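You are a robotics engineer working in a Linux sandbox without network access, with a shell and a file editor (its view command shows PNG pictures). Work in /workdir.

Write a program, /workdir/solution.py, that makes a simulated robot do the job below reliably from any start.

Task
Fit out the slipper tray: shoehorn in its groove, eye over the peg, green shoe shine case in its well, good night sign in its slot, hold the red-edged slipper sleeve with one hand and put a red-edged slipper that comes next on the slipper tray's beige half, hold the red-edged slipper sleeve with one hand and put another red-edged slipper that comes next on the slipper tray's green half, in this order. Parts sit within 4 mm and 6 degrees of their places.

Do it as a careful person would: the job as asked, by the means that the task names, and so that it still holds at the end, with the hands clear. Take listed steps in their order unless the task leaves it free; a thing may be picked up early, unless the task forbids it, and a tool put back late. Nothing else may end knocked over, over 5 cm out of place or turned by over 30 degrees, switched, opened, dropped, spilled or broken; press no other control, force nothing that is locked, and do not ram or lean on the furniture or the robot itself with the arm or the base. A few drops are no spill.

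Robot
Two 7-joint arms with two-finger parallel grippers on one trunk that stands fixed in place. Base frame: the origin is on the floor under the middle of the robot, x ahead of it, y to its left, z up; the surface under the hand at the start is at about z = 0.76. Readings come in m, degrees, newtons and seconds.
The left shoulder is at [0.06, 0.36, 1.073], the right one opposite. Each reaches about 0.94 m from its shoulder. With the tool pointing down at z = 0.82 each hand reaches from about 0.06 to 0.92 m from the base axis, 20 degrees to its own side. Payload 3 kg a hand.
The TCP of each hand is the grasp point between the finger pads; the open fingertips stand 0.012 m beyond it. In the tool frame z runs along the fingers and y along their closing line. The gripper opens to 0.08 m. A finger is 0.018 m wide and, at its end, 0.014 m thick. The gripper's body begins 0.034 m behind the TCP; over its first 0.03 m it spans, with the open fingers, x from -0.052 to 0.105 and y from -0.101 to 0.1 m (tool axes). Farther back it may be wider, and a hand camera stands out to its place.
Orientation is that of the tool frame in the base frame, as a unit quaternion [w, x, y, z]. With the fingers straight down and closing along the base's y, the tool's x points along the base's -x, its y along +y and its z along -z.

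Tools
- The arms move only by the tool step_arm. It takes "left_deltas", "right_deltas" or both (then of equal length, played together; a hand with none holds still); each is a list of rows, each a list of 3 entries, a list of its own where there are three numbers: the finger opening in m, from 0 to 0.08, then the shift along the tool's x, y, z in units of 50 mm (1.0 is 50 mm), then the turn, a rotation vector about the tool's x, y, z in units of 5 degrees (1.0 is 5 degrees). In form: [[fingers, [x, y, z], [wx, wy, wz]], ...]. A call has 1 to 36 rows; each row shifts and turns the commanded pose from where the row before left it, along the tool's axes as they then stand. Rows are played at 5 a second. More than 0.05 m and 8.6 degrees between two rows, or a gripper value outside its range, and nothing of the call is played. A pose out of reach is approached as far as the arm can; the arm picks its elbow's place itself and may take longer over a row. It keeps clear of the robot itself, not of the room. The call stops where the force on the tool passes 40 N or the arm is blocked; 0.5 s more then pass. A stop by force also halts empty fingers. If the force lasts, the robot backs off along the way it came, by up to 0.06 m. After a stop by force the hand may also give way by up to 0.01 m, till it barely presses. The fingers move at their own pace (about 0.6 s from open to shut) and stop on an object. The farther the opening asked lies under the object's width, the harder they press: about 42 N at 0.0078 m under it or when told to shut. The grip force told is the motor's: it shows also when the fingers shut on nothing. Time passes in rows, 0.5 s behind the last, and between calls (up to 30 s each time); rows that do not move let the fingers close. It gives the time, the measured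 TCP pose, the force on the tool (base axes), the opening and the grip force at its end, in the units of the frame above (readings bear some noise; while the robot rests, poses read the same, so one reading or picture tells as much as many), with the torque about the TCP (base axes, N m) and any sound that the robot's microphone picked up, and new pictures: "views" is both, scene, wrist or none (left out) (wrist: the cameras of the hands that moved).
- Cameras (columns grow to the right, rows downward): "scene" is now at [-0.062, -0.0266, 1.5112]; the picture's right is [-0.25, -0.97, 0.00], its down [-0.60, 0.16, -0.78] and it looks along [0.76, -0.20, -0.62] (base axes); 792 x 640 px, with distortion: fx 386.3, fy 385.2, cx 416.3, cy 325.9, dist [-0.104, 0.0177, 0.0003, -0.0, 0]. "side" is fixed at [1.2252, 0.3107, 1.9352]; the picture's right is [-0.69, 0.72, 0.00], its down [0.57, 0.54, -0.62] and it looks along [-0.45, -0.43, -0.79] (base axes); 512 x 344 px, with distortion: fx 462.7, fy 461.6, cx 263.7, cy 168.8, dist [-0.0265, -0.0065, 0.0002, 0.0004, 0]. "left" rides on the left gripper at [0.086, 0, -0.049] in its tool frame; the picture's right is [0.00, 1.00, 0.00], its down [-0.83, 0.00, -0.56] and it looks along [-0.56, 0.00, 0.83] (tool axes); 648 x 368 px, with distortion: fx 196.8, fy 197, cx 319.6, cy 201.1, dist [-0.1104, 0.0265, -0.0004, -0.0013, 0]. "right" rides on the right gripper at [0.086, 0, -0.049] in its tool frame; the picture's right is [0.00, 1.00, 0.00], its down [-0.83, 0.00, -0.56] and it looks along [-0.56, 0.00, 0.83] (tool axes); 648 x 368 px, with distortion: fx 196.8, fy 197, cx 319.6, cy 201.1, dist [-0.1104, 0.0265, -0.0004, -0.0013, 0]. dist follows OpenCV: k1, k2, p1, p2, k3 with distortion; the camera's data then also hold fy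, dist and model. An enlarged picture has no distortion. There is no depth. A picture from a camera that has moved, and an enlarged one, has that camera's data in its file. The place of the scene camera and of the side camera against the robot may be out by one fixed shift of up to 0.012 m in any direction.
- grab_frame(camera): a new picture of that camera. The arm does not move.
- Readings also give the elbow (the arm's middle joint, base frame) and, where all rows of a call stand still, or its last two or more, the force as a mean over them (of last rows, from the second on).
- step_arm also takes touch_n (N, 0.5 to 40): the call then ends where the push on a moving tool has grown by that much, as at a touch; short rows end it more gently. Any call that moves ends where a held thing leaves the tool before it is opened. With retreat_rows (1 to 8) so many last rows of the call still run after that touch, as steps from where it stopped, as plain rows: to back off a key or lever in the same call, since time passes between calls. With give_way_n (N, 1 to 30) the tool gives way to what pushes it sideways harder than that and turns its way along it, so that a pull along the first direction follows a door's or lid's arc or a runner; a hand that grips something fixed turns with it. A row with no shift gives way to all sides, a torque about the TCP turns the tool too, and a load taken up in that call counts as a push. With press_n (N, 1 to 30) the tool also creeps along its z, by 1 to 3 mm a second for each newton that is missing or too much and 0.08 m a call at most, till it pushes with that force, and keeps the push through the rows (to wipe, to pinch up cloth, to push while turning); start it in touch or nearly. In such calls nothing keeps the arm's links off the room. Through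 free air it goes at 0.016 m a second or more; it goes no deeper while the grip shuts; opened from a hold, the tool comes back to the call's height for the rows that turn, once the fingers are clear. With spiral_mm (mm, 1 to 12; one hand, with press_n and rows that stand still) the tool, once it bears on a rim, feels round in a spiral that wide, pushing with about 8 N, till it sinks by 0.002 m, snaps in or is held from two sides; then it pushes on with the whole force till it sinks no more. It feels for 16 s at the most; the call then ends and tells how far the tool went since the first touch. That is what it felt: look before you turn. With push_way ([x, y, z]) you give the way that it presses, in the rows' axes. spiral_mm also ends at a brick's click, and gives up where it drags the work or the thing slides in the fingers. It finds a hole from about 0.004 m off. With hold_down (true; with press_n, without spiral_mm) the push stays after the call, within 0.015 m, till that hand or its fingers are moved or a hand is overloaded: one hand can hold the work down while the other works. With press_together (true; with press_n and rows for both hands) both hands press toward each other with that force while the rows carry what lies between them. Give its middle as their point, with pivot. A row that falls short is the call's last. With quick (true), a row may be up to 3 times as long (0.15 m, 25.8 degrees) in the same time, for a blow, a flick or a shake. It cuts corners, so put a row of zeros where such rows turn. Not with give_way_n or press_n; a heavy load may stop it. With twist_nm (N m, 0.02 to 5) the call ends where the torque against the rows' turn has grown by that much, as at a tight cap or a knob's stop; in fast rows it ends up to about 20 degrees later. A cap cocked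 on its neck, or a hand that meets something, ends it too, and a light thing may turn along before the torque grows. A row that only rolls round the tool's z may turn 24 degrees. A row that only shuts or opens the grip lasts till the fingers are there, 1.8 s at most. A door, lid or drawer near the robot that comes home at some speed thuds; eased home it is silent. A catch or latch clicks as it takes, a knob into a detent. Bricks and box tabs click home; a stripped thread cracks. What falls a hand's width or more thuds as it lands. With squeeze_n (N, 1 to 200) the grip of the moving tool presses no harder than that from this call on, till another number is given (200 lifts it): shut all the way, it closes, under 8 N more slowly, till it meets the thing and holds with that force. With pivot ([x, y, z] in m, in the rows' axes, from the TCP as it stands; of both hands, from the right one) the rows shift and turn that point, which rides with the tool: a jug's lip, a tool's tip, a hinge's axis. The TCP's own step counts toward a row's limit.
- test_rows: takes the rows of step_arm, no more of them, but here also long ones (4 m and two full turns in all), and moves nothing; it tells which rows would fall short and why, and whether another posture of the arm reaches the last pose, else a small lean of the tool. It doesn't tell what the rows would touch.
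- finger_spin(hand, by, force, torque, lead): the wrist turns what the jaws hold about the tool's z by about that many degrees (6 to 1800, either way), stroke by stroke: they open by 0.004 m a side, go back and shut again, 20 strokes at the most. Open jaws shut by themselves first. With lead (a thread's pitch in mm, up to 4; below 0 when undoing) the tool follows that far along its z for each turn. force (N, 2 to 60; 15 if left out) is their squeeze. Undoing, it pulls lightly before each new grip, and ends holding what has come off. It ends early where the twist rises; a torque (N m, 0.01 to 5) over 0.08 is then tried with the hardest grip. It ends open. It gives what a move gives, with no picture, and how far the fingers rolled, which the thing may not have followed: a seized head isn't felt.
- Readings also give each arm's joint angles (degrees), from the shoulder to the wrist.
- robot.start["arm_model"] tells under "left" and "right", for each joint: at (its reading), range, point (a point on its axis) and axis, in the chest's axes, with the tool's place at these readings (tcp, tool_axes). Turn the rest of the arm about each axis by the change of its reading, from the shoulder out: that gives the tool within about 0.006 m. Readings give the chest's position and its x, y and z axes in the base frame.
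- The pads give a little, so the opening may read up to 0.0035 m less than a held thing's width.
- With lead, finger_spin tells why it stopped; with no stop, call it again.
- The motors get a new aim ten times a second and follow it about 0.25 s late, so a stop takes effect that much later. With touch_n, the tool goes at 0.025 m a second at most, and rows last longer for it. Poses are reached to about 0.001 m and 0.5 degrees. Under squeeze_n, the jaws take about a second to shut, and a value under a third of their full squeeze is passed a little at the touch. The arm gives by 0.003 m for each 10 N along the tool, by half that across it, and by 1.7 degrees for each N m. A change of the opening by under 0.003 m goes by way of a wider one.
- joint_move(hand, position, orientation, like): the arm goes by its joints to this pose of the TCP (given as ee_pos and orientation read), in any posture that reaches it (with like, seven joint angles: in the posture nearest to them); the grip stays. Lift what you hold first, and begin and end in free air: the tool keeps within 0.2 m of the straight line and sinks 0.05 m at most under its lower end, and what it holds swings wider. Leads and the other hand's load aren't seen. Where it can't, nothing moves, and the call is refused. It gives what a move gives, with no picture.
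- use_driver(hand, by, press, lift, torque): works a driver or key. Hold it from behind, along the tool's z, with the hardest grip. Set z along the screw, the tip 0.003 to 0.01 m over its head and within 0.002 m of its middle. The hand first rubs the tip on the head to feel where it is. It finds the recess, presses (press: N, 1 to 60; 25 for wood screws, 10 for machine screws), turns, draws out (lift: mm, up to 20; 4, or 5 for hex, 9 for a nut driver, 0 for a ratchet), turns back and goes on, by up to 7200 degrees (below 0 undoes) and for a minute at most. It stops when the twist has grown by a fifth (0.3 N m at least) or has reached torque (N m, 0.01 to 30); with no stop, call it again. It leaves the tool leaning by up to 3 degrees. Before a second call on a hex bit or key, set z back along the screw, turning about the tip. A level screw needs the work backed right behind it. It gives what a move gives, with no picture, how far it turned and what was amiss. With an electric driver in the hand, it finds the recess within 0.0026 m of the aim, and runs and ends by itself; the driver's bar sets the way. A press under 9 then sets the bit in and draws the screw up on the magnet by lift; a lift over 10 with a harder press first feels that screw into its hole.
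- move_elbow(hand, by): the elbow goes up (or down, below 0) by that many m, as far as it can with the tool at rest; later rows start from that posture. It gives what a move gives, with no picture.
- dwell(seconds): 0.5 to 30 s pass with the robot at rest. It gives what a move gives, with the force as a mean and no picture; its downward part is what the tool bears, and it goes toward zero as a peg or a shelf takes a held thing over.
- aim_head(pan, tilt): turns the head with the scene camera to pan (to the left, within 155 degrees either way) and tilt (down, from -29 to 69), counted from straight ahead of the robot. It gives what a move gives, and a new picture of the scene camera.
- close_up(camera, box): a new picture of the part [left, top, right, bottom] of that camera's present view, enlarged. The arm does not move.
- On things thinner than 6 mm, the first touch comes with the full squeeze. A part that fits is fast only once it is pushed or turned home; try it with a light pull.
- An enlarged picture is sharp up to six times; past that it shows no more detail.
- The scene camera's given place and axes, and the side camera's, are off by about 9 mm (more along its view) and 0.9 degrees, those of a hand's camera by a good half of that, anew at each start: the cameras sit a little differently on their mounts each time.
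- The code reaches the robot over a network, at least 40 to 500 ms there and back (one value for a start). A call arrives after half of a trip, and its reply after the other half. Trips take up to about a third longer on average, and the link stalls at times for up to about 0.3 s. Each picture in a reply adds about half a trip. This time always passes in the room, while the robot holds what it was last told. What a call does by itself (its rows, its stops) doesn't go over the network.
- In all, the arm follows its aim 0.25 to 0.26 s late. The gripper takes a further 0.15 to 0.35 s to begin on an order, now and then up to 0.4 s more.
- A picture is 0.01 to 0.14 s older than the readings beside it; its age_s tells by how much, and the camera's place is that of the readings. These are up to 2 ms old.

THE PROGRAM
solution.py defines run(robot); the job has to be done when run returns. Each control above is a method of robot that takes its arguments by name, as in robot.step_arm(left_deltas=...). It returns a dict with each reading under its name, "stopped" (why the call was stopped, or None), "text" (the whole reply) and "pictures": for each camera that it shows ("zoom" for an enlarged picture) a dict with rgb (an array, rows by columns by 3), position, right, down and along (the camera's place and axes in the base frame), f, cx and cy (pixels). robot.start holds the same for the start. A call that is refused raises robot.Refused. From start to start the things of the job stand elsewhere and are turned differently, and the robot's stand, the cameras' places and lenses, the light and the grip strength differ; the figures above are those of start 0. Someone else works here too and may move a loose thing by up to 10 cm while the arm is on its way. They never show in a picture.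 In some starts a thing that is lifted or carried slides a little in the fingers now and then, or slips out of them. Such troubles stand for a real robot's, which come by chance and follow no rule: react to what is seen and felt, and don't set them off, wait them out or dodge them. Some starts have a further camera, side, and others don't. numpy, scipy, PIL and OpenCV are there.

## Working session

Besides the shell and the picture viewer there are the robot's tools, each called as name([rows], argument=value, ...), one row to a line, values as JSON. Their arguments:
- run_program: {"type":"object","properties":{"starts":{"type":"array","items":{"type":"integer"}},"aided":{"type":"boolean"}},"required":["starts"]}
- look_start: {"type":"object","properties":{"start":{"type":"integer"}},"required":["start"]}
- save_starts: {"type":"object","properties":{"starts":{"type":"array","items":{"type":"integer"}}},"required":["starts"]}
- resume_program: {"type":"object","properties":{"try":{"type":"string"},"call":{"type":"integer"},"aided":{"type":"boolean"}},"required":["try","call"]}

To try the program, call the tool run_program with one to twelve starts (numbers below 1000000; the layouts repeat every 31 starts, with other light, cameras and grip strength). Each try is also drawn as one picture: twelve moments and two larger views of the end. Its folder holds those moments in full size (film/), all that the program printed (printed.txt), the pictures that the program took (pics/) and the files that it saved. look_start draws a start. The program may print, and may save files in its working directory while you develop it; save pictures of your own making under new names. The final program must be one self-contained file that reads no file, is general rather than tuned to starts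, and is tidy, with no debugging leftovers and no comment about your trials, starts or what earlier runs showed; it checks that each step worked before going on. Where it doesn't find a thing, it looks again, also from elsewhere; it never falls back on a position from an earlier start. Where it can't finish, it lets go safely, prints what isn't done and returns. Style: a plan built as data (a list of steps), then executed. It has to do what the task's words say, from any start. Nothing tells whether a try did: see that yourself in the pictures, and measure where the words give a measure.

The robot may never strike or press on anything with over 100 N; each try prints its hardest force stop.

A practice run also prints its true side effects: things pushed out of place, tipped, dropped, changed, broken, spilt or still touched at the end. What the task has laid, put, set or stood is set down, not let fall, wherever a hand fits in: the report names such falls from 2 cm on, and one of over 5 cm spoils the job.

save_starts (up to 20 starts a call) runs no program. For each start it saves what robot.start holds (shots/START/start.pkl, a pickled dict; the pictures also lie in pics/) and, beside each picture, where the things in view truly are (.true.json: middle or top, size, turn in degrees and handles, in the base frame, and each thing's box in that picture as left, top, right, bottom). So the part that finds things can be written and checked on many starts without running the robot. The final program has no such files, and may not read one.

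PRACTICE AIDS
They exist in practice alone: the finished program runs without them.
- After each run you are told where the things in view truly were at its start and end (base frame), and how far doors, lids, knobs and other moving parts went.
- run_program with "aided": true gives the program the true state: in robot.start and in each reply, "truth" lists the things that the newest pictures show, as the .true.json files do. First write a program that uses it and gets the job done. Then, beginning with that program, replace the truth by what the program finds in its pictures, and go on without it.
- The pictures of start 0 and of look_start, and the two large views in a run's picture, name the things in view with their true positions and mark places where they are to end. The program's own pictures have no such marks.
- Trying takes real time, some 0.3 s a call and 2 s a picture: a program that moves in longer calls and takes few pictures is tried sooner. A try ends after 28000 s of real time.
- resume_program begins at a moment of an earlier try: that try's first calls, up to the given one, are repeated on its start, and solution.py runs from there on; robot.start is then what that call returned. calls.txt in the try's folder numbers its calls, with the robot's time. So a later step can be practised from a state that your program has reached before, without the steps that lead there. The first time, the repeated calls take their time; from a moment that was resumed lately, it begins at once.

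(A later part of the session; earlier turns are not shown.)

```bash
cd /workdir; cat src/e_slippers.py
```

```text
# ---------------------------------------------------------------- the slippers

# In the sleeve's frame: where its film is pinched, and where that pinch is then held,
# raised to make the mouth gape and drawn back to make room in front of it.
FILM_PINCH = tool((0.284, 0, 0.045), 180)
FILM_HELD = tool((0.354, 0, 0.11), 180)
MOUTH_ROOM = np.array([[(0.002, -0.06, 0), (0.12, 0.06, 0.1)]])
HEEL_INSIDE, HEEL_OUTSIDE, TOE_OUTSIDE, MOUTH = 0.12, 0.035, 0.03, 0.085

# The fingertips' way onto a heel, as (ahead, height): through the open air, or low under the lip of the film and then up.
ONTO_BARE_HEEL = [(-0.065, 0.038), (0.014, 0.038)]
ONTO_COVERED_HEEL = [(-0.075, 0.021), (-0.03, 0.021), (-0.018, 0.034), (0.014, 0.034)]

# The heel tapers, so it creeps forward in the fingers: once as they shut, and once more on the way to the tray.
HEEL_GRIP, HEEL_SQUEEZE, HEEL_CREEP = tool((0.004, 0, TIP)), 20, frame((0.002, 0, 0))
BESIDE_HEEL = box((0.004, 0.01, 0.016), (-0.052, 0.052), (0,))
SAGGING = (0.01, 0.01, 0.0005, 0.005, 0.05, 0.2)
LYING = (0.01, 0.01, 0.01, 0.03, 0.1, 0.2)

# A slipper swings in the grip on its heel, so it is led with its toe trailing. A station of that way is
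# (ahead, aside, turn, slope): the toe's place and the slipper's turn, counted from its seat, and how steep it stands.
STEEP, SHALLOW = 40, 18


def stations_between(start, goal, pace):
    leg = np.subtract(goal, start)
    count = int(max(norm(leg[:2]) / pace, abs(leg[2:]).max() / 8)) + 1
    return list(np.linspace(start, goal, count + 1)[1:])


class Job(Fitter):
    """Also lays out the slippers."""

    def __init__(self, robot):
        super().__init__(robot)
        self.sleeve_home, self.sleeve_stand, self.heel = None, None, None

    def find_sleeve(self):
        """Look down on the sleeve. Once it has been handled, only its closed end is as it was."""
        for _ in range(2):
            self.travel(self.in_reach(self.places[SLEEVE] @ tool((0.03, 0, 0.2), 180, 42)), rest=1)
            view = self.look()[0]
            if not self.note(view, SLEEVE):
                return view
            if self.sleeve_home is not None:
                self.places[SLEEVE] = scan(view, SLEEVE_END, self.sleeve_home, (0.12, 0.08), range(-20, 21, 4), cell=0.003)[0]
                return view
            self.survey(SLEEVE)
        raise Setback("the slipper sleeve cannot be made out")

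    def pinch_film(self):
        """Press the left fingertips on the film and gather a fold."""
        arm = self.left
        arm.feel(0.035, pace=0.004)
        arm.press(6, rest=4)
        arm.opening = 0.0
        arm.press(6, rest=6)

    def hold_sleeve(self):
        """Pinch the sleeve's closed end with the left hand and raise it."""
        arm = self.left
        arm.opening, self.right.opening = 0.03, 0.0
        if arm.pose[2, 3] < LEFT_REST[2, 3] - 0.01:
            arm.move(at_height(arm.aim, self.table + 0.2), LEFT_REST)
        before = self.find_sleeve()
        sleeve = self.places[SLEEVE]
        arm.move(shifted(sleeve @ FILM_PINCH, z=0.1), sleeve @ FILM_PINCH, rest=2)
        (was, _), (now, share) = (fit([view], SLEEVE.edges, sleeve, (0.008, 0.004, 0.002), tolerance=SLEEVE.tolerance)
                                  for view in (before, self.look()[0]))
        if apart(now, was)[0] > 0.01 or (share < 0.4 and self.sleeve_home is None):
            raise Setback("the slipper sleeve does not lie where it was seen")
        self.pinch_film()
        self.check_hold()
        if self.sleeve_home is None:
            self.sleeve_home = sleeve
            for back in np.arange(0, 0.1, 0.005):
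                self.sleeve_stand = sleeve @ frame((back, 0, 0))
                if gap(MOUTH_ROOM, self.sleeve_stand, self.obstacles(SLEEVE)) > 0:
                    break
            self.heel = self.sleeve_stand @ frame((HEEL_INSIDE, 0, 0))
        goal = self.sleeve_stand @ FILM_HELD
        arm.move(at_height(shifted(arm.aim, *0.3 * (goal - arm.aim)[:3, 3]), goal[2, 3]), goal, pace=0.015)
        self.places[SLEEVE] = goal @ inv(at_height(FILM_PINCH, FILM_HELD[2, 3]))
        self.check_hold()

    def check_hold(self):
        if not self.left.holds:
            raise Setback("the sleeve is not in the left hand")

    def in_sleeve(self, pose):
        """How far along the sleeve a pose lies, if it is in line with it; else far ahead of it."""
        along, across, _ = (inv(self.sleeve_stand) @ pose)[:3, 3]
        return along if abs(across) < 0.08 else -1.0

    def heel_guesses(self, slipper):
        yield self.heel
        try:
            self.survey(slipper)
            yield self.places.pop(slipper)
        except Setback:
            pass
        for along in (0.08, -0.04, -0.16):
            yield self.sleeve_stand @ frame((along, 0, 0))

    def find_heel(self, slipper):
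        """Look down on the heel of the next slipper, first where it is expected. Gives the pictures."""
        self.right.opening = 0.0
        for guess in self.heel_guesses(slipper):
            guess = frame((*guess[:2, 3], self.table + SOLE / 2), heading(guess))
            self.travel(self.in_reach(guess @ tool((-0.05, 0, 0.11), 180, 30)), rest=1)
            views = self.look(carry(guess, box((-0.05, 0.09), (-0.06, 0.06), (0,))))
            pose, share = best_of((fit(views, HEEL, pose, (0.004, 0.002), SAGGING, slipper.tolerance)
                                   for pose in scan(views[0], HEEL, guess, (0.08, 0.06), range(-24, 25, 6))[:3]), 0.7)
            if share > 0.7:
                self.heel = frame(pose[:3, 3], heading(pose))
                return views
        raise Setback("no slipper's heel is to be seen")

    def is_bare(self, view):
        """Whether the heel lies clear of the film, with room for the fingers beside it."""
        beside = np.median(redness(view, carry(at_height(self.heel, self.table), BESIDE_HEEL)).reshape(-1, 2), axis=0)
        return self.in_sleeve(self.heel) < (0.06 if beside.min() > 0.3 else 0.0)

    def drag_heel(self):
        """Reach into the sleeve's mouth, press on the heel with shut fingers and draw it out."""
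        arm, depth = self.right, self.in_sleeve(self.heel)
        heel = frame((*self.heel[:2, 3], self.table), heading(self.sleeve_stand))
        drag = -max(depth - HEEL_OUTSIDE, 0.02) * heel[:3, 0]
        first, *rest = (heel @ tool((ahead, 0, height), 180, 30)
                        for ahead, height in (ONTO_COVERED_HEEL if depth > MOUTH else ONTO_BARE_HEEL))
        arm.move(at_height(first, self.table + 0.04), first)
        arm.move(*rest, pace=0.008)
        arm.feel(0.025, force=2)
        arm.press(7, rest=4)
        on_heel = arm.pose[2, 3]
        arm.press(7, shifted(arm.aim, *drag), pace=0.006)
        if arm.pose[2, 3] > on_heel - 0.006:
            self.heel = shifted(heel, *drag)
        arm.nudge(*heel[:3, :3] @ (-0.01, 0, 0.02), pace=0.01)
        self.check_hold()

    def pinch_heel(self, slipper, views):
        """Take the heel by its sides, low enough to hold it and high enough to miss what lies under it.
        The fingers barely span it, so they come down behind it and slide on."""
        arm, behind = self.right, shifted(HEEL_GRIP, x=-0.01, z=-0.001)
        arm.opening = WIDE_OPEN
        self.travel(self.in_reach(self.heel @ shifted(behind, z=0.05), spare=0.004), rest=1)
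        views = views + self.look(carry(self.heel, HEEL[:, :3]))
        pose, share = fit(views, HEEL, self.heel, (0.005, 0.003, 0.0015), LYING, tolerance=0.0004)
        if share < 0.6:
            raise Setback("the heel does not stay where it is seen")
        self.heel = frame((*pose[:2, 3], max(pose[2, 3], self.table)), heading(pose))
        above = self.heel @ shifted(behind, z=0.011)
        arm.move(above, pace=0.02)
        arm.trim(above)
        touched = arm.feel(0.011, pace=0.0015)
        if arm.pose[2, 3] > above[2, 3] - 0.0075:
            raise Setback("the fingers met something on their way down to the heel")
        arm.move(at_height(self.heel @ HEEL_GRIP, arm.aim[2, 3] + 0.0004 * touched), pace=0.004)
        arm.grip(0.0, rows=4, squeeze_n=HEEL_SQUEEZE)
        if not 0.062 < arm.width < 0.0785:
            raise Setback("the fingers did not close on the heel")
        self.held, self.in_hand = slipper, inv(at_height(HEEL_GRIP, arm.pose[2, 3] - self.heel[2, 3])) @ HEEL_CREEP

    def station(self):
        """The station at which the held slipper is."""
        heel = inv(self.places[TRAY] @ self.held.seat) @ self.right.pose @ self.in_hand
        slope = np.degrees(np.arcsin(min(heel[2, 3] / SLIPPER_LENGTH, 1)))
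        toe = carry(frame(heel[:3, 3], heading(heel), slope), (SLIPPER_LENGTH, 0, 0))
        return np.array([toe[0] - SLIPPER_LENGTH, toe[1], heading(heel), slope])

    def slipper_at(self, station):
        ahead, aside, turn, slope = station
        toe = self.places[TRAY] @ self.held.seat @ frame((SLIPPER_LENGTH + ahead, aside, 0), turn, slope)
        return toe @ frame((-SLIPPER_LENGTH, 0, 0))

    def lead(self, *stations, pace=0.02):
        """Lead the held slipper through the stations, with the hand tilted half as much as the slipper."""
        way = [station for leg in zip((self.station(), *stations), stations) for station in stations_between(*leg, 3 * pace)]
        self.right.move(*(self.in_reach(self.slipper_at(station) @ frame(tilt=-station[3] / 2) @ inv(self.in_hand), 0.006)
                          for station in way), pace=pace)

    def draw_out(self):
        """Raise the heel, going backward till the toe has left the sleeve."""
        start = self.station()
        inside = max(self.in_sleeve(self.slipper_at(start)) + SLIPPER_LENGTH - TOE_OUTSIDE - 0.025, 0)

        def backed(distance, slope):
            return np.r_[start[:2] - distance * frame(yaw=start[2])[:2, 0], start[2], slope]

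        for distance, slope, pace in ((0.01, start[3] + 3.5, 0.008), (0.01 + 0.45 * inside, 13, 0.015)):
            self.lead(backed(distance, slope), pace=pace)
            if inside:
                self.check_hold()
        self.lead(backed(0.01 + inside, 26), backed(0.025 + inside, STEEP), pace=0.015)

    def route(self):
        """The shortest way for the toe round what stands on the desk: aside, back, and across to its half."""
        start, points = self.station(), self.obstacles(SLEEVE, *SLIPPERS, over=0.012)
        ways = [np.array([start, (start[0], aside, 0, STEEP), (ahead, aside, 0, STEEP), (ahead, 0, 0, STEEP)])
                for aside, ahead in product(start[1] + np.arange(0, 0.15, 0.015), -np.arange(0.015, 0.2, 0.015))]
        ways.sort(key=lambda way: abs(np.diff(way[:, :2], axis=0)).sum() - way[-1, 0])

        def room(way):
            stations = [station for leg in zip(way, way[1:]) for station in stations_between(*leg, 0.015)]
            return min(gap(self.held.boxes, self.slipper_at(station), points) for station in stations)

        return best_of(((way[1:], room(way)) for way in ways), 0.009)[0]

    def over_half(self, height):
        """The tool pose that has the held heel over its place, leaning no more than the reach asks for."""
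        for roll in range(0, -10, -1):
            pose = self.places[TRAY] @ self.held.seat @ frame((0, 0, height), roll=roll) @ inv(self.in_hand)
            if self.right.spare_reach(pose) > 0.008:
                break
        return pose

    def bring_to_half(self):
        """Lead the slipper onto its half of the mat, lower it and slide it forward."""
        *way, last = self.route()
        self.lead(*way, last)
        self.in_hand = self.in_hand @ HEEL_CREEP
        self.lead((last[0] - 0.01, 0, 0, SHALLOW), (-0.005, 0, 0, 3), pace=0.015)

    def put_down(self, depth):
        """Lower what the right hand holds till it rests, and let go."""
        arm = self.right
        arm.feel(depth, force=2, pace=0.0015 if depth < 0.02 else 0.004)
        if self.held in SLIPPERS:
            self.heel, self.held = arm.pose @ self.in_hand, None
            arm.grip(WIDE_OPEN, rows=3)
            arm.nudge(*self.heel[:3, :3] @ (-0.008, 0, 0.002), pace=0.004)
        else:
            arm.grip(min(arm.width + 0.014, WIDE_OPEN), rows=3)
            self.lose()
        arm.nudge(z=0.05, pace=0.02)

    def lies_right(self, slipper):
        seat = self.places[TRAY] @ slipper.seat
        self.travel(self.in_reach(looking(carry(seat, (0.1, 0, 0)), 0.24, 90, 20)), rest=1)
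        views = self.look(carry(seat, INSOLE[:, :3]))
        laid = frame((*self.heel[:2, 3], seat[2, 3]), heading(self.heel))
        self.heel, share = best_of((fit(views, INSOLE, laid @ frame(yaw=turn), (0.008, 0.004, 0.002), FREE, slipper.tolerance)
                                    for turn in (0, 6, -6)), 0.75)
        for view, corners in product(views, slipper.corners(self.heel)):
            view.hide(corners)
        self.check_tray(views)
        off = inv(self.places[TRAY] @ slipper.seat) @ self.heel
        return share > 0.6 and norm(carry(off, (0.13, 0, 0))[:2] - (0.13, 0)) < 0.004 and abs(heading(off)) < 4

    def lay_slipper(self, slipper):
        if not self.left.holds:
            self.hold_sleeve()
        for _ in range(4):
            views = self.find_heel(slipper)
            if self.is_bare(views[0]):
                break
            self.drag_heel()
        else:
            raise Setback("the heel does not come out of the sleeve")
        self.pinch_heel(slipper, views)
        if np.all(np.less(apart(self.heel, self.places[TRAY] @ slipper.seat), (0.04, 20))):
            self.right.nudge(z=0.01, pace=0.005)
        else:
            self.draw_out()
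            self.bring_to_half()
        self.right.move(self.over_half(0.005), pace=0.004)
        self.right.trim(self.over_half(0.005))
        self.put_down(0.006)
        if not self.lies_right(slipper):
            raise Setback(f"the {slipper.name} does not lie right")
        self.places[slipper] = self.heel
        self.in_tray.add(slipper)
        self.heel = self.sleeve_stand @ frame((0.07, 0, 0))

    def return_sleeve(self):
        """Lay the sleeve down where it was."""
        arm = self.left
        if arm.holds:
            arm.move(at_height(self.sleeve_home @ FILM_PINCH, arm.aim[2, 3]), self.sleeve_home @ FILM_PINCH, pace=0.015)
            arm.feel(0.026, pace=0.004)
        arm.grip(0.04, rows=3)
        arm.move(at_height(arm.aim, LEFT_REST[2, 3]), pace=0.03)

    def regroup(self):
        """After a setback: note what the right hand has lost, lay down a slipper that it still has, and get it clear."""
        arm = self.right
        if self.held in SLIPPERS:
            flat = self.station() * (1, 1, 1, 0)
            if arm.holds:
                self.lead(flat + (-0.01, 0, 0, 3), pace=0.015)
                self.put_down(0.022)
            else:
                self.heel, self.held = self.slipper_at(flat), None
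        if self.held and not arm.holds:
            self.lose()
        if not self.held:
            if arm.opening == 0 and arm.width > 0.0007:
                arm.grip(min(arm.width + 0.014, WIDE_OPEN), rows=3)
            arm.move(at_height(arm.aim, max(arm.aim[2, 3], self.table + 0.09)), pace=0.02)

    def withdraw(self):
        """Let go of everything and bring both hands clear."""
        self.regroup()
        if self.held:
            self.put_down(lowest(self.held.boxes, self.right.pose @ self.in_hand) - self.table + 0.005)
        self.return_sleeve()
        self.travel(RIGHT_REST)


# ---------------------------------------------------------------- the plan

@dataclass
class Step:
    text: str
    action: callable
    arguments: tuple = ()
    tries: int = 5


PLAN = [
    Step("find the slipper tray", Job.calibrate, tries=3),
    Step("find the shoehorn, the case, the sign and the sleeve", Job.find_things, tries=2),
    Step("put the shoehorn in its groove, eye over the peg", Job.fit_part, (HORN,)),
    Step("put the shoe shine case in its well", Job.fit_part, (CASE,)),
    Step("put the good night sign in its slot", Job.fit_part, (SIGN,)),
    Step("hold the sleeve and put a slipper on the beige half", Job.lay_slipper, (BEIGE_SLIPPER,), tries=6),
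    Step("hold the sleeve and put a slipper on the green half", Job.lay_slipper, (GREEN_SLIPPER,), tries=6),
]


def carry_out(job, step):
    """Try the step till it has worked. False if it never does."""
    for attempt in range(step.tries):
        try:
            if attempt:
                job.regroup()
            step.action(job, *step.arguments)
            return True
        except (Setback, job.robot.Refused) as setback:
            print(f"{step.text}: {setback}")
    return False


def run(robot):
    job = Job(robot)
    for number, step in enumerate(PLAN):
        if not carry_out(job, step):
            print("Not done:", "; ".join(rest.text for rest in PLAN[number:]))
            break
    else:
        print("The slipper tray is fitted out.")
    carry_out(job, Step("bring the hands clear", Job.withdraw, tries=3))
```

```bash
cd /workdir; cat src/dev.py src/t_all.py src/t_drop.py; cat tools/b.sh tools/s.sh tools/dv.py; ls; ls tries 2>/dev/null | tail -5
```

```text
# ================================================================ DEV
import pickle as _pk, traceback as _tb, sys as _sys, time as _time
np.set_printoptions(suppress=True,precision=1,linewidth=220)
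_LOG=open('log.txt','w'); _S={'truth':{}, 'n':0,'clock':0,'views':[], 'all':[]}
_print0=print
def log(*a): _print0('%6.1f'%_S['clock'],*a,file=_LOG,flush=True)
def p6(P): return np.r_[P[:3,3]*1e3,turn_of(P)]
def tp(P): return np.r_[P[:3,3]*1e3,tool_angles(P)]
class _Rob:
    def __init__(s,r): s._r=r; s.start=r.start; s.Refused=r.Refused
    def __getattr__(s,n):
        f=getattr(s._r,n)
        def g(**k):
            r=f(**k); _S['n']+=1; _S['clock']=r.get('clock',_S['clock'])
            if r.get('truth'):
                seen=set()
                for t in r['truth']:
                    nm=t['name']
                    if nm=='red-edged slipper':
                        if nm not in seen: _S['truth'][nm]=[]
                        _S['truth'][nm].append(t); seen.add(nm)
                    else: _S['truth'][nm]=t
            who=_sys._getframe(1); names=[]
            while who and len(names)<5: names.append(who.f_code.co_name); who=who.f_back
            if n=='step_arm':
                for sd in('left','right'):
                    if sd+'_deltas' in k:
                        A=Arm(None,sd,r)
                        log('  #%d'%_S['n'],'<'.join(x for x in names if x not in('play','_play')),sd[0],len(k[sd+'_deltas']),tp(A.pose),'F',r[sd+'_wrist_force'],'w%.1f/%.1f g%.0f/%.0f'%(r['left_grip_width']*1e3,r['right_grip_width']*1e3,r['left_grip_force'],r['right_grip_force']),'q',np.round(r[sd+'_joint angles']).astype(int).tolist(),('STOP '+r['stopped'][:70]) if r['stopped'] else '', 'SOUND '+r['text'].split('sound')[1][:60] if 'sound' in r['text'] else '')
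            elif n=='test_rows':
                if 'every row is in reach' not in r['text']: log('  #%d test'%_S['n'],r['text'][:200].replace('\n',' '))
            return r
        return g
_fit0=fit
def fit(views,edges,pose,reaches,*a,**k):
    P,sh=_fit0(views,edges,pose,reaches,*a,**k); who=_sys._getframe(1).f_code.co_name
    if who not in('spot','calibrate'):
        log('    fit',who,'#%d'%_S['n'],'share %.2f'%sh,'change',p6(inv(pose)@P),'at',p6(P))
        for v in views: v.marks=getattr(v,'marks',[])+[(v.edges(edges,P,0.001),P,k.get('tolerance',0.00012))]
        for i,v in enumerate(views):
            im=np.clip(v.picture['rgb'][...,::-1]*1.4,0,255).astype(np.uint8).copy()
            for sg,Q,tol in v.marks:
                if len(sg[0]):
                    for u,m in zip(v.pixels(carry(Q,sg[0])),abs(v.misses(sg,Q,tol))): cv2.circle(im,(int(round(u[0]*16)),int(round(u[1]*16))),16,(0,255,255) if m<2.5 else (255,0,0),-1,cv2.LINE_AA,4)
            cv2.imwrite('v%03d_%d.jpg'%(v.n,i),im)
    return P,sh
_look0=Desk.look
def _look(self,*a,**k):
    V=_look0(self,*a,**k); who=_sys._getframe(1).f_code.co_name
    for v in V:
        v.n=_S['n']; _S['all'].append((who,_S['n'],{**{a:b for a,b in v.picture.items() if a!='rgb'},'jpg':cv2.imencode('.jpg',v.picture['rgb'],[1,97])[1]},self.right.pose,self.right.width+1*bool(self.held),(self.mount,self.offset),dict(_S['truth'])))
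    return V
Desk.look=_look
_spot0=Desk.spot
def _spot(self,view,thing,*a):
    P=_spot0(self,view,thing,*a); log('    spot',thing.name,None if P is None else p6(P)); return P
Desk.spot=_spot
def truth(*names):
    for n in names:
        t=_S['truth'].get(n)
        for t in (t if isinstance(t,list) else [t]):
            if t: log('    TRUE',{k:v for k,v in t.items() if k not in('size','box')})
def slips():
    out=[]
    for t in _S['truth'].get('red-edged slipper',[]):
        cs=np.array(t['corners']); i=min((norm(cs[i]-cs[(i+1)%4]),i) for i in range(4))[1]
        heel=(cs[i]+cs[(i+1)%4])/2; toe=(cs[(i+2)%4]+cs[(i+3)%4])/2; u=toe-heel
        out.append((heel,np.degrees(np.arctan2(u[1],u[0]))))
        log('    SLIP heel',heel*1e3,'toe',toe*1e3,'yaw %.1f'%out[-1][1],'mid',t['centre'],'roll %.0f'%(1e3*(cs[i]-cs[(i+1)%4])[2]))
    t=_S['truth'].get('red-edged slipper sleeve')
    if t: log('    SLEEVE',t['centre'],np.round(np.array(t.get('corners',[0]))*1e3).astype(int).tolist())
    return out
def dump(): _pk.dump(_S['all'],open('views.pkl','wb'))
_play0=Arm.play
def _play(self,rows,**k):
    aim=self.aim
    for _,s,t in rows: aim=aim@twist(np.r_[np.multiply(s,0.05),np.radians(t)*5])
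    r=_play0(self,rows,**k)
    if _S.get('lag',1): log('        lag',(self.pose-aim)[:3,3]*1e3,turn_of(self.pose@inv(aim)))
    return r
Arm.play=_play
_run0=run
def print(*a):
    log('PRINT',*a); _print0('%.0fs'%_S['clock'],str(a[0]).split(': ')[-1][:90])
_co0=carry_out
def carry_out(job,step):
    log('==',step.text); _S['job']=job; r=_co0(job,step)
    return r
def _wrap(name):
    f=getattr(Job,name)
    def g(self,*a,**k):
        r=f(self,*a,**k)
        log('  --',name,r if isinstance(r,(bool,np.bool_)) else '', 'heel',None if self.heel is None else p6(self.heel))
        if name in('find_heel','lies_right'): slips()
        return r
    setattr(Job,name,g)
for _n in ('find_heel','is_bare','pinch_heel','lies_right'): _wrap(_n)
_red0=redness
def redness(v,p):
    r=_red0(v,p); log('    redness',np.round(r*100)); return r
def run(robot):
    _S['lag']=0; _S['hash']=int(abs(robot.start['left_ee_pos'][0])*1e4+abs(robot.start['right_ee_pos'][1])*1e4+abs(robot.start['right_ee_pos'][2])*1e4); log('HASH',_S['hash']%4)
    try: _run0(_Rob(robot))
    except Exception: log(_tb.format_exc()); _print0(_tb.format_exc())
    _print0('clock',_S['clock']); dump()
# deliberate drops in rigid-only tries
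import random as _rnd
_mv0=Arm.move
def _drop_move(self,*way,**k):
    job=_S['job']; D=_S['drop']
    if self.side=='right' and job.held is D[0] and D[1] is not None and _sys._getframe(1).f_code.co_name=='travel':
        track=self.track(way); n=max(1,int(D[1]*(len(track)-1))); D[1]=None
        self.play(self.rows(track[:n+1][-37:]) if n<36 else self.rows(track[:n+1]))
        w=self.width; self.opening=min(w+0.012,0.08); self.play(self.still(4)); self.opening=0.0; self.play(self.still(5))
        log('DROP',D[0].name,tp(self.pose),'part',p6(self.pose@job.in_hand)); job.robot.grab_frame(camera='scene'); job.robot.grab_frame(camera='right'); truth(D[2])
        t=_S['truth'].get(D[2]); _print0('DROP',D[2],np.round((self.pose@job.in_hand@D[0].middle)[:3,3],3).tolist(),'->',t and (t['centre'],t['yaw'],t['tilt'],t['foot_top_z']))
        raise Setback('dropped')
    return _mv0(self,*way,**k)
def run(robot):
    _S['lag']=0; h=int(abs(robot.start['left_ee_pos'][0])*1e4+abs(robot.start['right_ee_pos'][1])*1e4+abs(robot.start['right_ee_pos'][2])*1e4); _rnd.seed(h)
    job=Job(_Rob(robot)); _S['job']=job; _S['drop']=[None,None,None]; Arm.move=_drop_move
    try:
        for step in PLAN[:2]: carry_out(job,step)
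        for step,n in zip(PLAN[2:5],('shoehorn','shoe shine case','good night sign')):
            part=step.arguments[0]
            if part.name not in DROPS and part.name not in ALSO: continue
            _S['drop']=[part,_rnd.random() if part.name in DROPS else None,n]; step.tries=3
            ok=carry_out(job,step); _print0('OK' if ok else 'FAILED',n); truth(n)
            if not ok: job.regroup()
            if job.held: break
    except Exception: log(_tb.format_exc()); _print0(_tb.format_exc())
    dump()
DROPS=('shoehorn','shoe shine case','good night sign'); ALSO=()
#!/bin/bash
cd /workdir; cat src/a_base.py src/b_sight.py src/c_things.py src/d_job.py $(ls src/e_*.py 2>/dev/null) "${@/#/src/}" > solution.py; python3 tools/smoke.py ${N:-3} 2>&1 | tail -25; wc -l solution.py
#!/bin/bash
# s.sh run from-pattern n [grep -v pattern]
awk -v p="$2" '$0~p{f=1} f' /workdir/runs/$1/log.txt | sed -e 's/ q \[[^]]*\]//' -e 's/  */ /g' -e 's/\[ /[/g' -e 's,STOP stopped in,STOP,' -e 's,the force on the tool changed by as mu[a-z]*,touch,' -e 's,(right hand): ,,' -e 's/<g[<a-z_]*//' -e 's/<lay_slipper[<a-z_]*//' -e 's/^ *//' -e 's/ mid \[[^]]*\]//' -e 's/PRINT hold the sleeve and put a slipper on the/PRINT/' | grep -vE "${4:-^$}" | cut -c1-${W:-150} | head -${3:-60}
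import sys; sys.path.insert(0,'/workdir/tools')
import glob,os,time
for f in ['a_base','b_sight','c_things']:
    if os.path.exists(f'/workdir/src/{f}.py'): exec(compile(open(f'/workdir/src/{f}.py').read(),f,'exec'))
from dat import dat
from mont import mont
np.set_printoptions(suppress=True,precision=2,linewidth=200)
SS=(6,7,9,10,11,16,21,25,26,30)
def views(s,mount=np.eye(4)):
    out=[]
    for d in dat(s):
        v=View(d[2],d[3],mount,np.zeros(3)); v.hide_fingers(0.08); v.tag=d[0]; v.kind=d[1]; v.truth={t['name']:t for t in d[4]} if d[4] else out[-1].truth; v.hand=d[3]; out.append(v)
    return out
def drawv(v,items,gain=1.0,scale=1):
    im=np.clip(v.picture['rgb'][...,::-1]*float(gain),0,255).astype(np.uint8).copy(); im[v.clear==0]//=2
    im=cv2.resize(im,None,fx=scale,fy=scale,interpolation=cv2.INTER_CUBIC)
    for E,pose in items:
        sg=v.edges(E,pose,0.0008); m=abs(v.misses(sg,pose))
        if not len(m): continue
        for u,k in zip((v.pixels(carry(pose,sg[0]))+0.5)*scale-0.5,m):
            cv2.circle(im,(int(round(u[0]*16)),int(round(u[1]*16))),14,(0,255,255) if k<2.5 else (0,0,255),-1,cv2.LINE_AA,4)
    return im
def p6(P): return np.r_[P[:3,3]*1e3,turn_of(P)]
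import pickle
def rv(run):
    out=[]
    for who,n,p,hand,w,mount,T in pickle.load(open(f'/workdir/runs/{run}/views.pkl','rb')):
        p=dict(p); p['rgb']=cv2.imdecode(p.pop('jpg'),1); v=View(p,hand,*(mount if isinstance(mount,tuple) else (mount,np.zeros(3)))); (w<0.5 and v.hide_fingers(w)); v.who,v.n,v.hand,v.w,v.truth=who,n,hand,w,T; v.zoom='dist' not in p; out.append(v)
    return out
def wire(v,items,gain=1.4):
    im=np.clip(v.picture['rgb'][...,::-1]*float(gain),0,255).astype(np.uint8).copy()
    for pts,col in items:
        for u in v.pixels(pts):
            if abs(u).max()<3000: cv2.circle(im,(int(round(u[0]*16)),int(round(u[1]*16))),14,col,-1,cv2.LINE_AA,4)
    return im
data
exp1.py
lib0.py
log.txt
pics
runs
shots
solution.py
src
start0
tools
view
```

```bash
cd /workdir; ls runs | tail -14; for r in runs/033*; do echo $r; cat $r/printed.txt | cut -c1-170 | head -14; done
```

```text
032_start47
032_start49
032_start51
032_start52
032_start56
032_start59
033_start0
033_start11
033_start16
033_start18
033_start2
033_start3
033_start5
033_start9
runs/033_start0
DROP shoehorn [0.559, -0.239, 0.819] -> ([0.506, -0.25, 0.768], 14.0, 0, [0.76, 0.776])
75s dropped
OK shoehorn
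DROP shoe shine case [0.64, -0.288, 0.818] -> ([0.591, -0.291, 0.773], 151.0, 0, [0.76, 0.786])
130s dropped
OK shoe shine case
DROP good night sign [0.597, -0.147, 0.848] -> ([0.603, -0.147, 0.797], -114.0, 14, [0.765, 0.83])
190s dropped
OK good night sign
runs/033_start11
DROP shoehorn [0.573, -0.352, 0.819] -> ([0.563, -0.353, 0.768], -69.0, 0, [0.76, 0.776])
66s dropped
84s the held thing left the tool; the commanded pose is now the measured one
131s the held thing left the tool; the commanded pose is now the measured one
FAILED shoehorn
DROP shoe shine case [0.515, -0.258, 0.818] -> ([0.514, -0.258, 0.773], 81.0, 0, [0.76, 0.786])
152s dropped
OK shoe shine case
DROP good night sign [0.651, -0.186, 0.838] -> ([0.63, -0.196, 0.777], -50.0, 90, [0.775, 0.78])
200s dropped
227s there is no way to grip the good night sign
243s there is no way to grip the good night sign
FAILED good night sign
runs/033_start16
DROP shoehorn [0.657, -0.082, 0.815] -> ([0.666, -0.081, 0.777], -90.0, 3, [0.765, 0.788])
67s dropped
91s there is no way to grip the shoehorn
111s there is no way to grip the shoehorn
FAILED shoehorn
DROP shoe shine case [0.636, -0.146, 0.85] -> ([0.636, -0.147, 0.773], -1.0, 0, [0.76, 0.786])
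130s dropped
143s the force on the tool passed its limit at 40 N (the readings are from after the stop); the
OK shoe shine case
DROP good night sign [0.788, -0.092, 0.848] -> ([0.779, -0.074, 0.775], -107.0, 73, [0.765, 0.786])
196s dropped
289s there is no way to grip the good night sign
388s there is no way to grip the good night sign
FAILED good night sign
runs/033_start18
DROP shoehorn [0.554, -0.114, 0.85] -> ([0.554, -0.118, 0.768], -171.0, 0, [0.76, 0.776])
54s dropped
OK shoehorn
DROP shoe shine case [0.722, -0.13, 0.849] -> ([0.737, -0.205, 0.778], -61.0, 180, [0.765, 0.791])
96s dropped
126s the shoe shine case is nowhere to be seen
156s the shoe shine case is nowhere to be seen
FAILED shoe shine case
DROP good night sign [0.634, -0.185, 0.827] -> ([0.628, -0.212, 0.792], -102.0, 0, [0.765, 0.82])
176s dropped
OK good night sign
runs/033_start2
DROP shoehorn [0.711, -0.115, 0.849] -> ([0.712, -0.134, 0.783], -106.0, 21, [0.763, 0.804])
54s dropped
74s there is no way to grip the shoehorn
92s there is no way to grip the shoehorn
FAILED shoehorn
DROP shoe shine case [0.742, -0.092, 0.818] -> ([0.741, -0.091, 0.793], -90.0, 0, [0.78, 0.806])
110s dropped
OK shoe shine case
DROP good night sign [0.693, -0.135, 0.846] -> ([0.707, -0.192, 0.778], -99.0, 90, [0.765, 0.79])
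146s dropped
207s the good night sign is nowhere to be seen
292s the good night sign is nowhere to be seen
FAILED good night sign
runs/033_start3
DROP shoehorn [0.53, -0.121, 0.85] -> ([0.527, -0.124, 0.768], 168.0, 0, [0.76, 0.776])
49s dropped
OK shoehorn
DROP shoe shine case [0.571, 0.001, 0.848] -> ([0.572, 0.001, 0.773], 67.0, 0, [0.76, 0.786])
88s dropped
98s the shoe shine case cannot be made out in the fingers
101s the shoe shine case cannot be made out in the fingers
FAILED shoe shine case
runs/033_start5
DROP shoehorn [0.695, -0.145, 0.838] -> ([0.691, -0.157, 0.773], 170.0, 0, [0.765, 0.781])
61s dropped
OK shoehorn
DROP shoe shine case [0.536, 0.025, 0.825] -> ([0.536, 0.024, 0.773], 4.0, 0, [0.76, 0.786])
112s dropped
125s out of reach
126s out of reach
FAILED shoe shine case
runs/033_start9
DROP shoehorn [0.526, -0.29, 0.819] -> ([0.524, -0.287, 0.768], 39.0, 0, [0.76, 0.776])
64s dropped
OK shoehorn
DROP shoe shine case [0.619, -0.265, 0.813] -> ([0.617, -0.265, 0.773], 54.0, 0, [0.76, 0.786])
113s dropped
OK shoe shine case
DROP good night sign [0.652, -0.175, 0.846] -> ([0.609, -0.17, 0.777], -104.0, 90, [0.775, 0.78])
162s dropped
203s the good night sign is nowhere to be seen
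249s the good night sign is nowhere to be seen
FAILED good night sign
```

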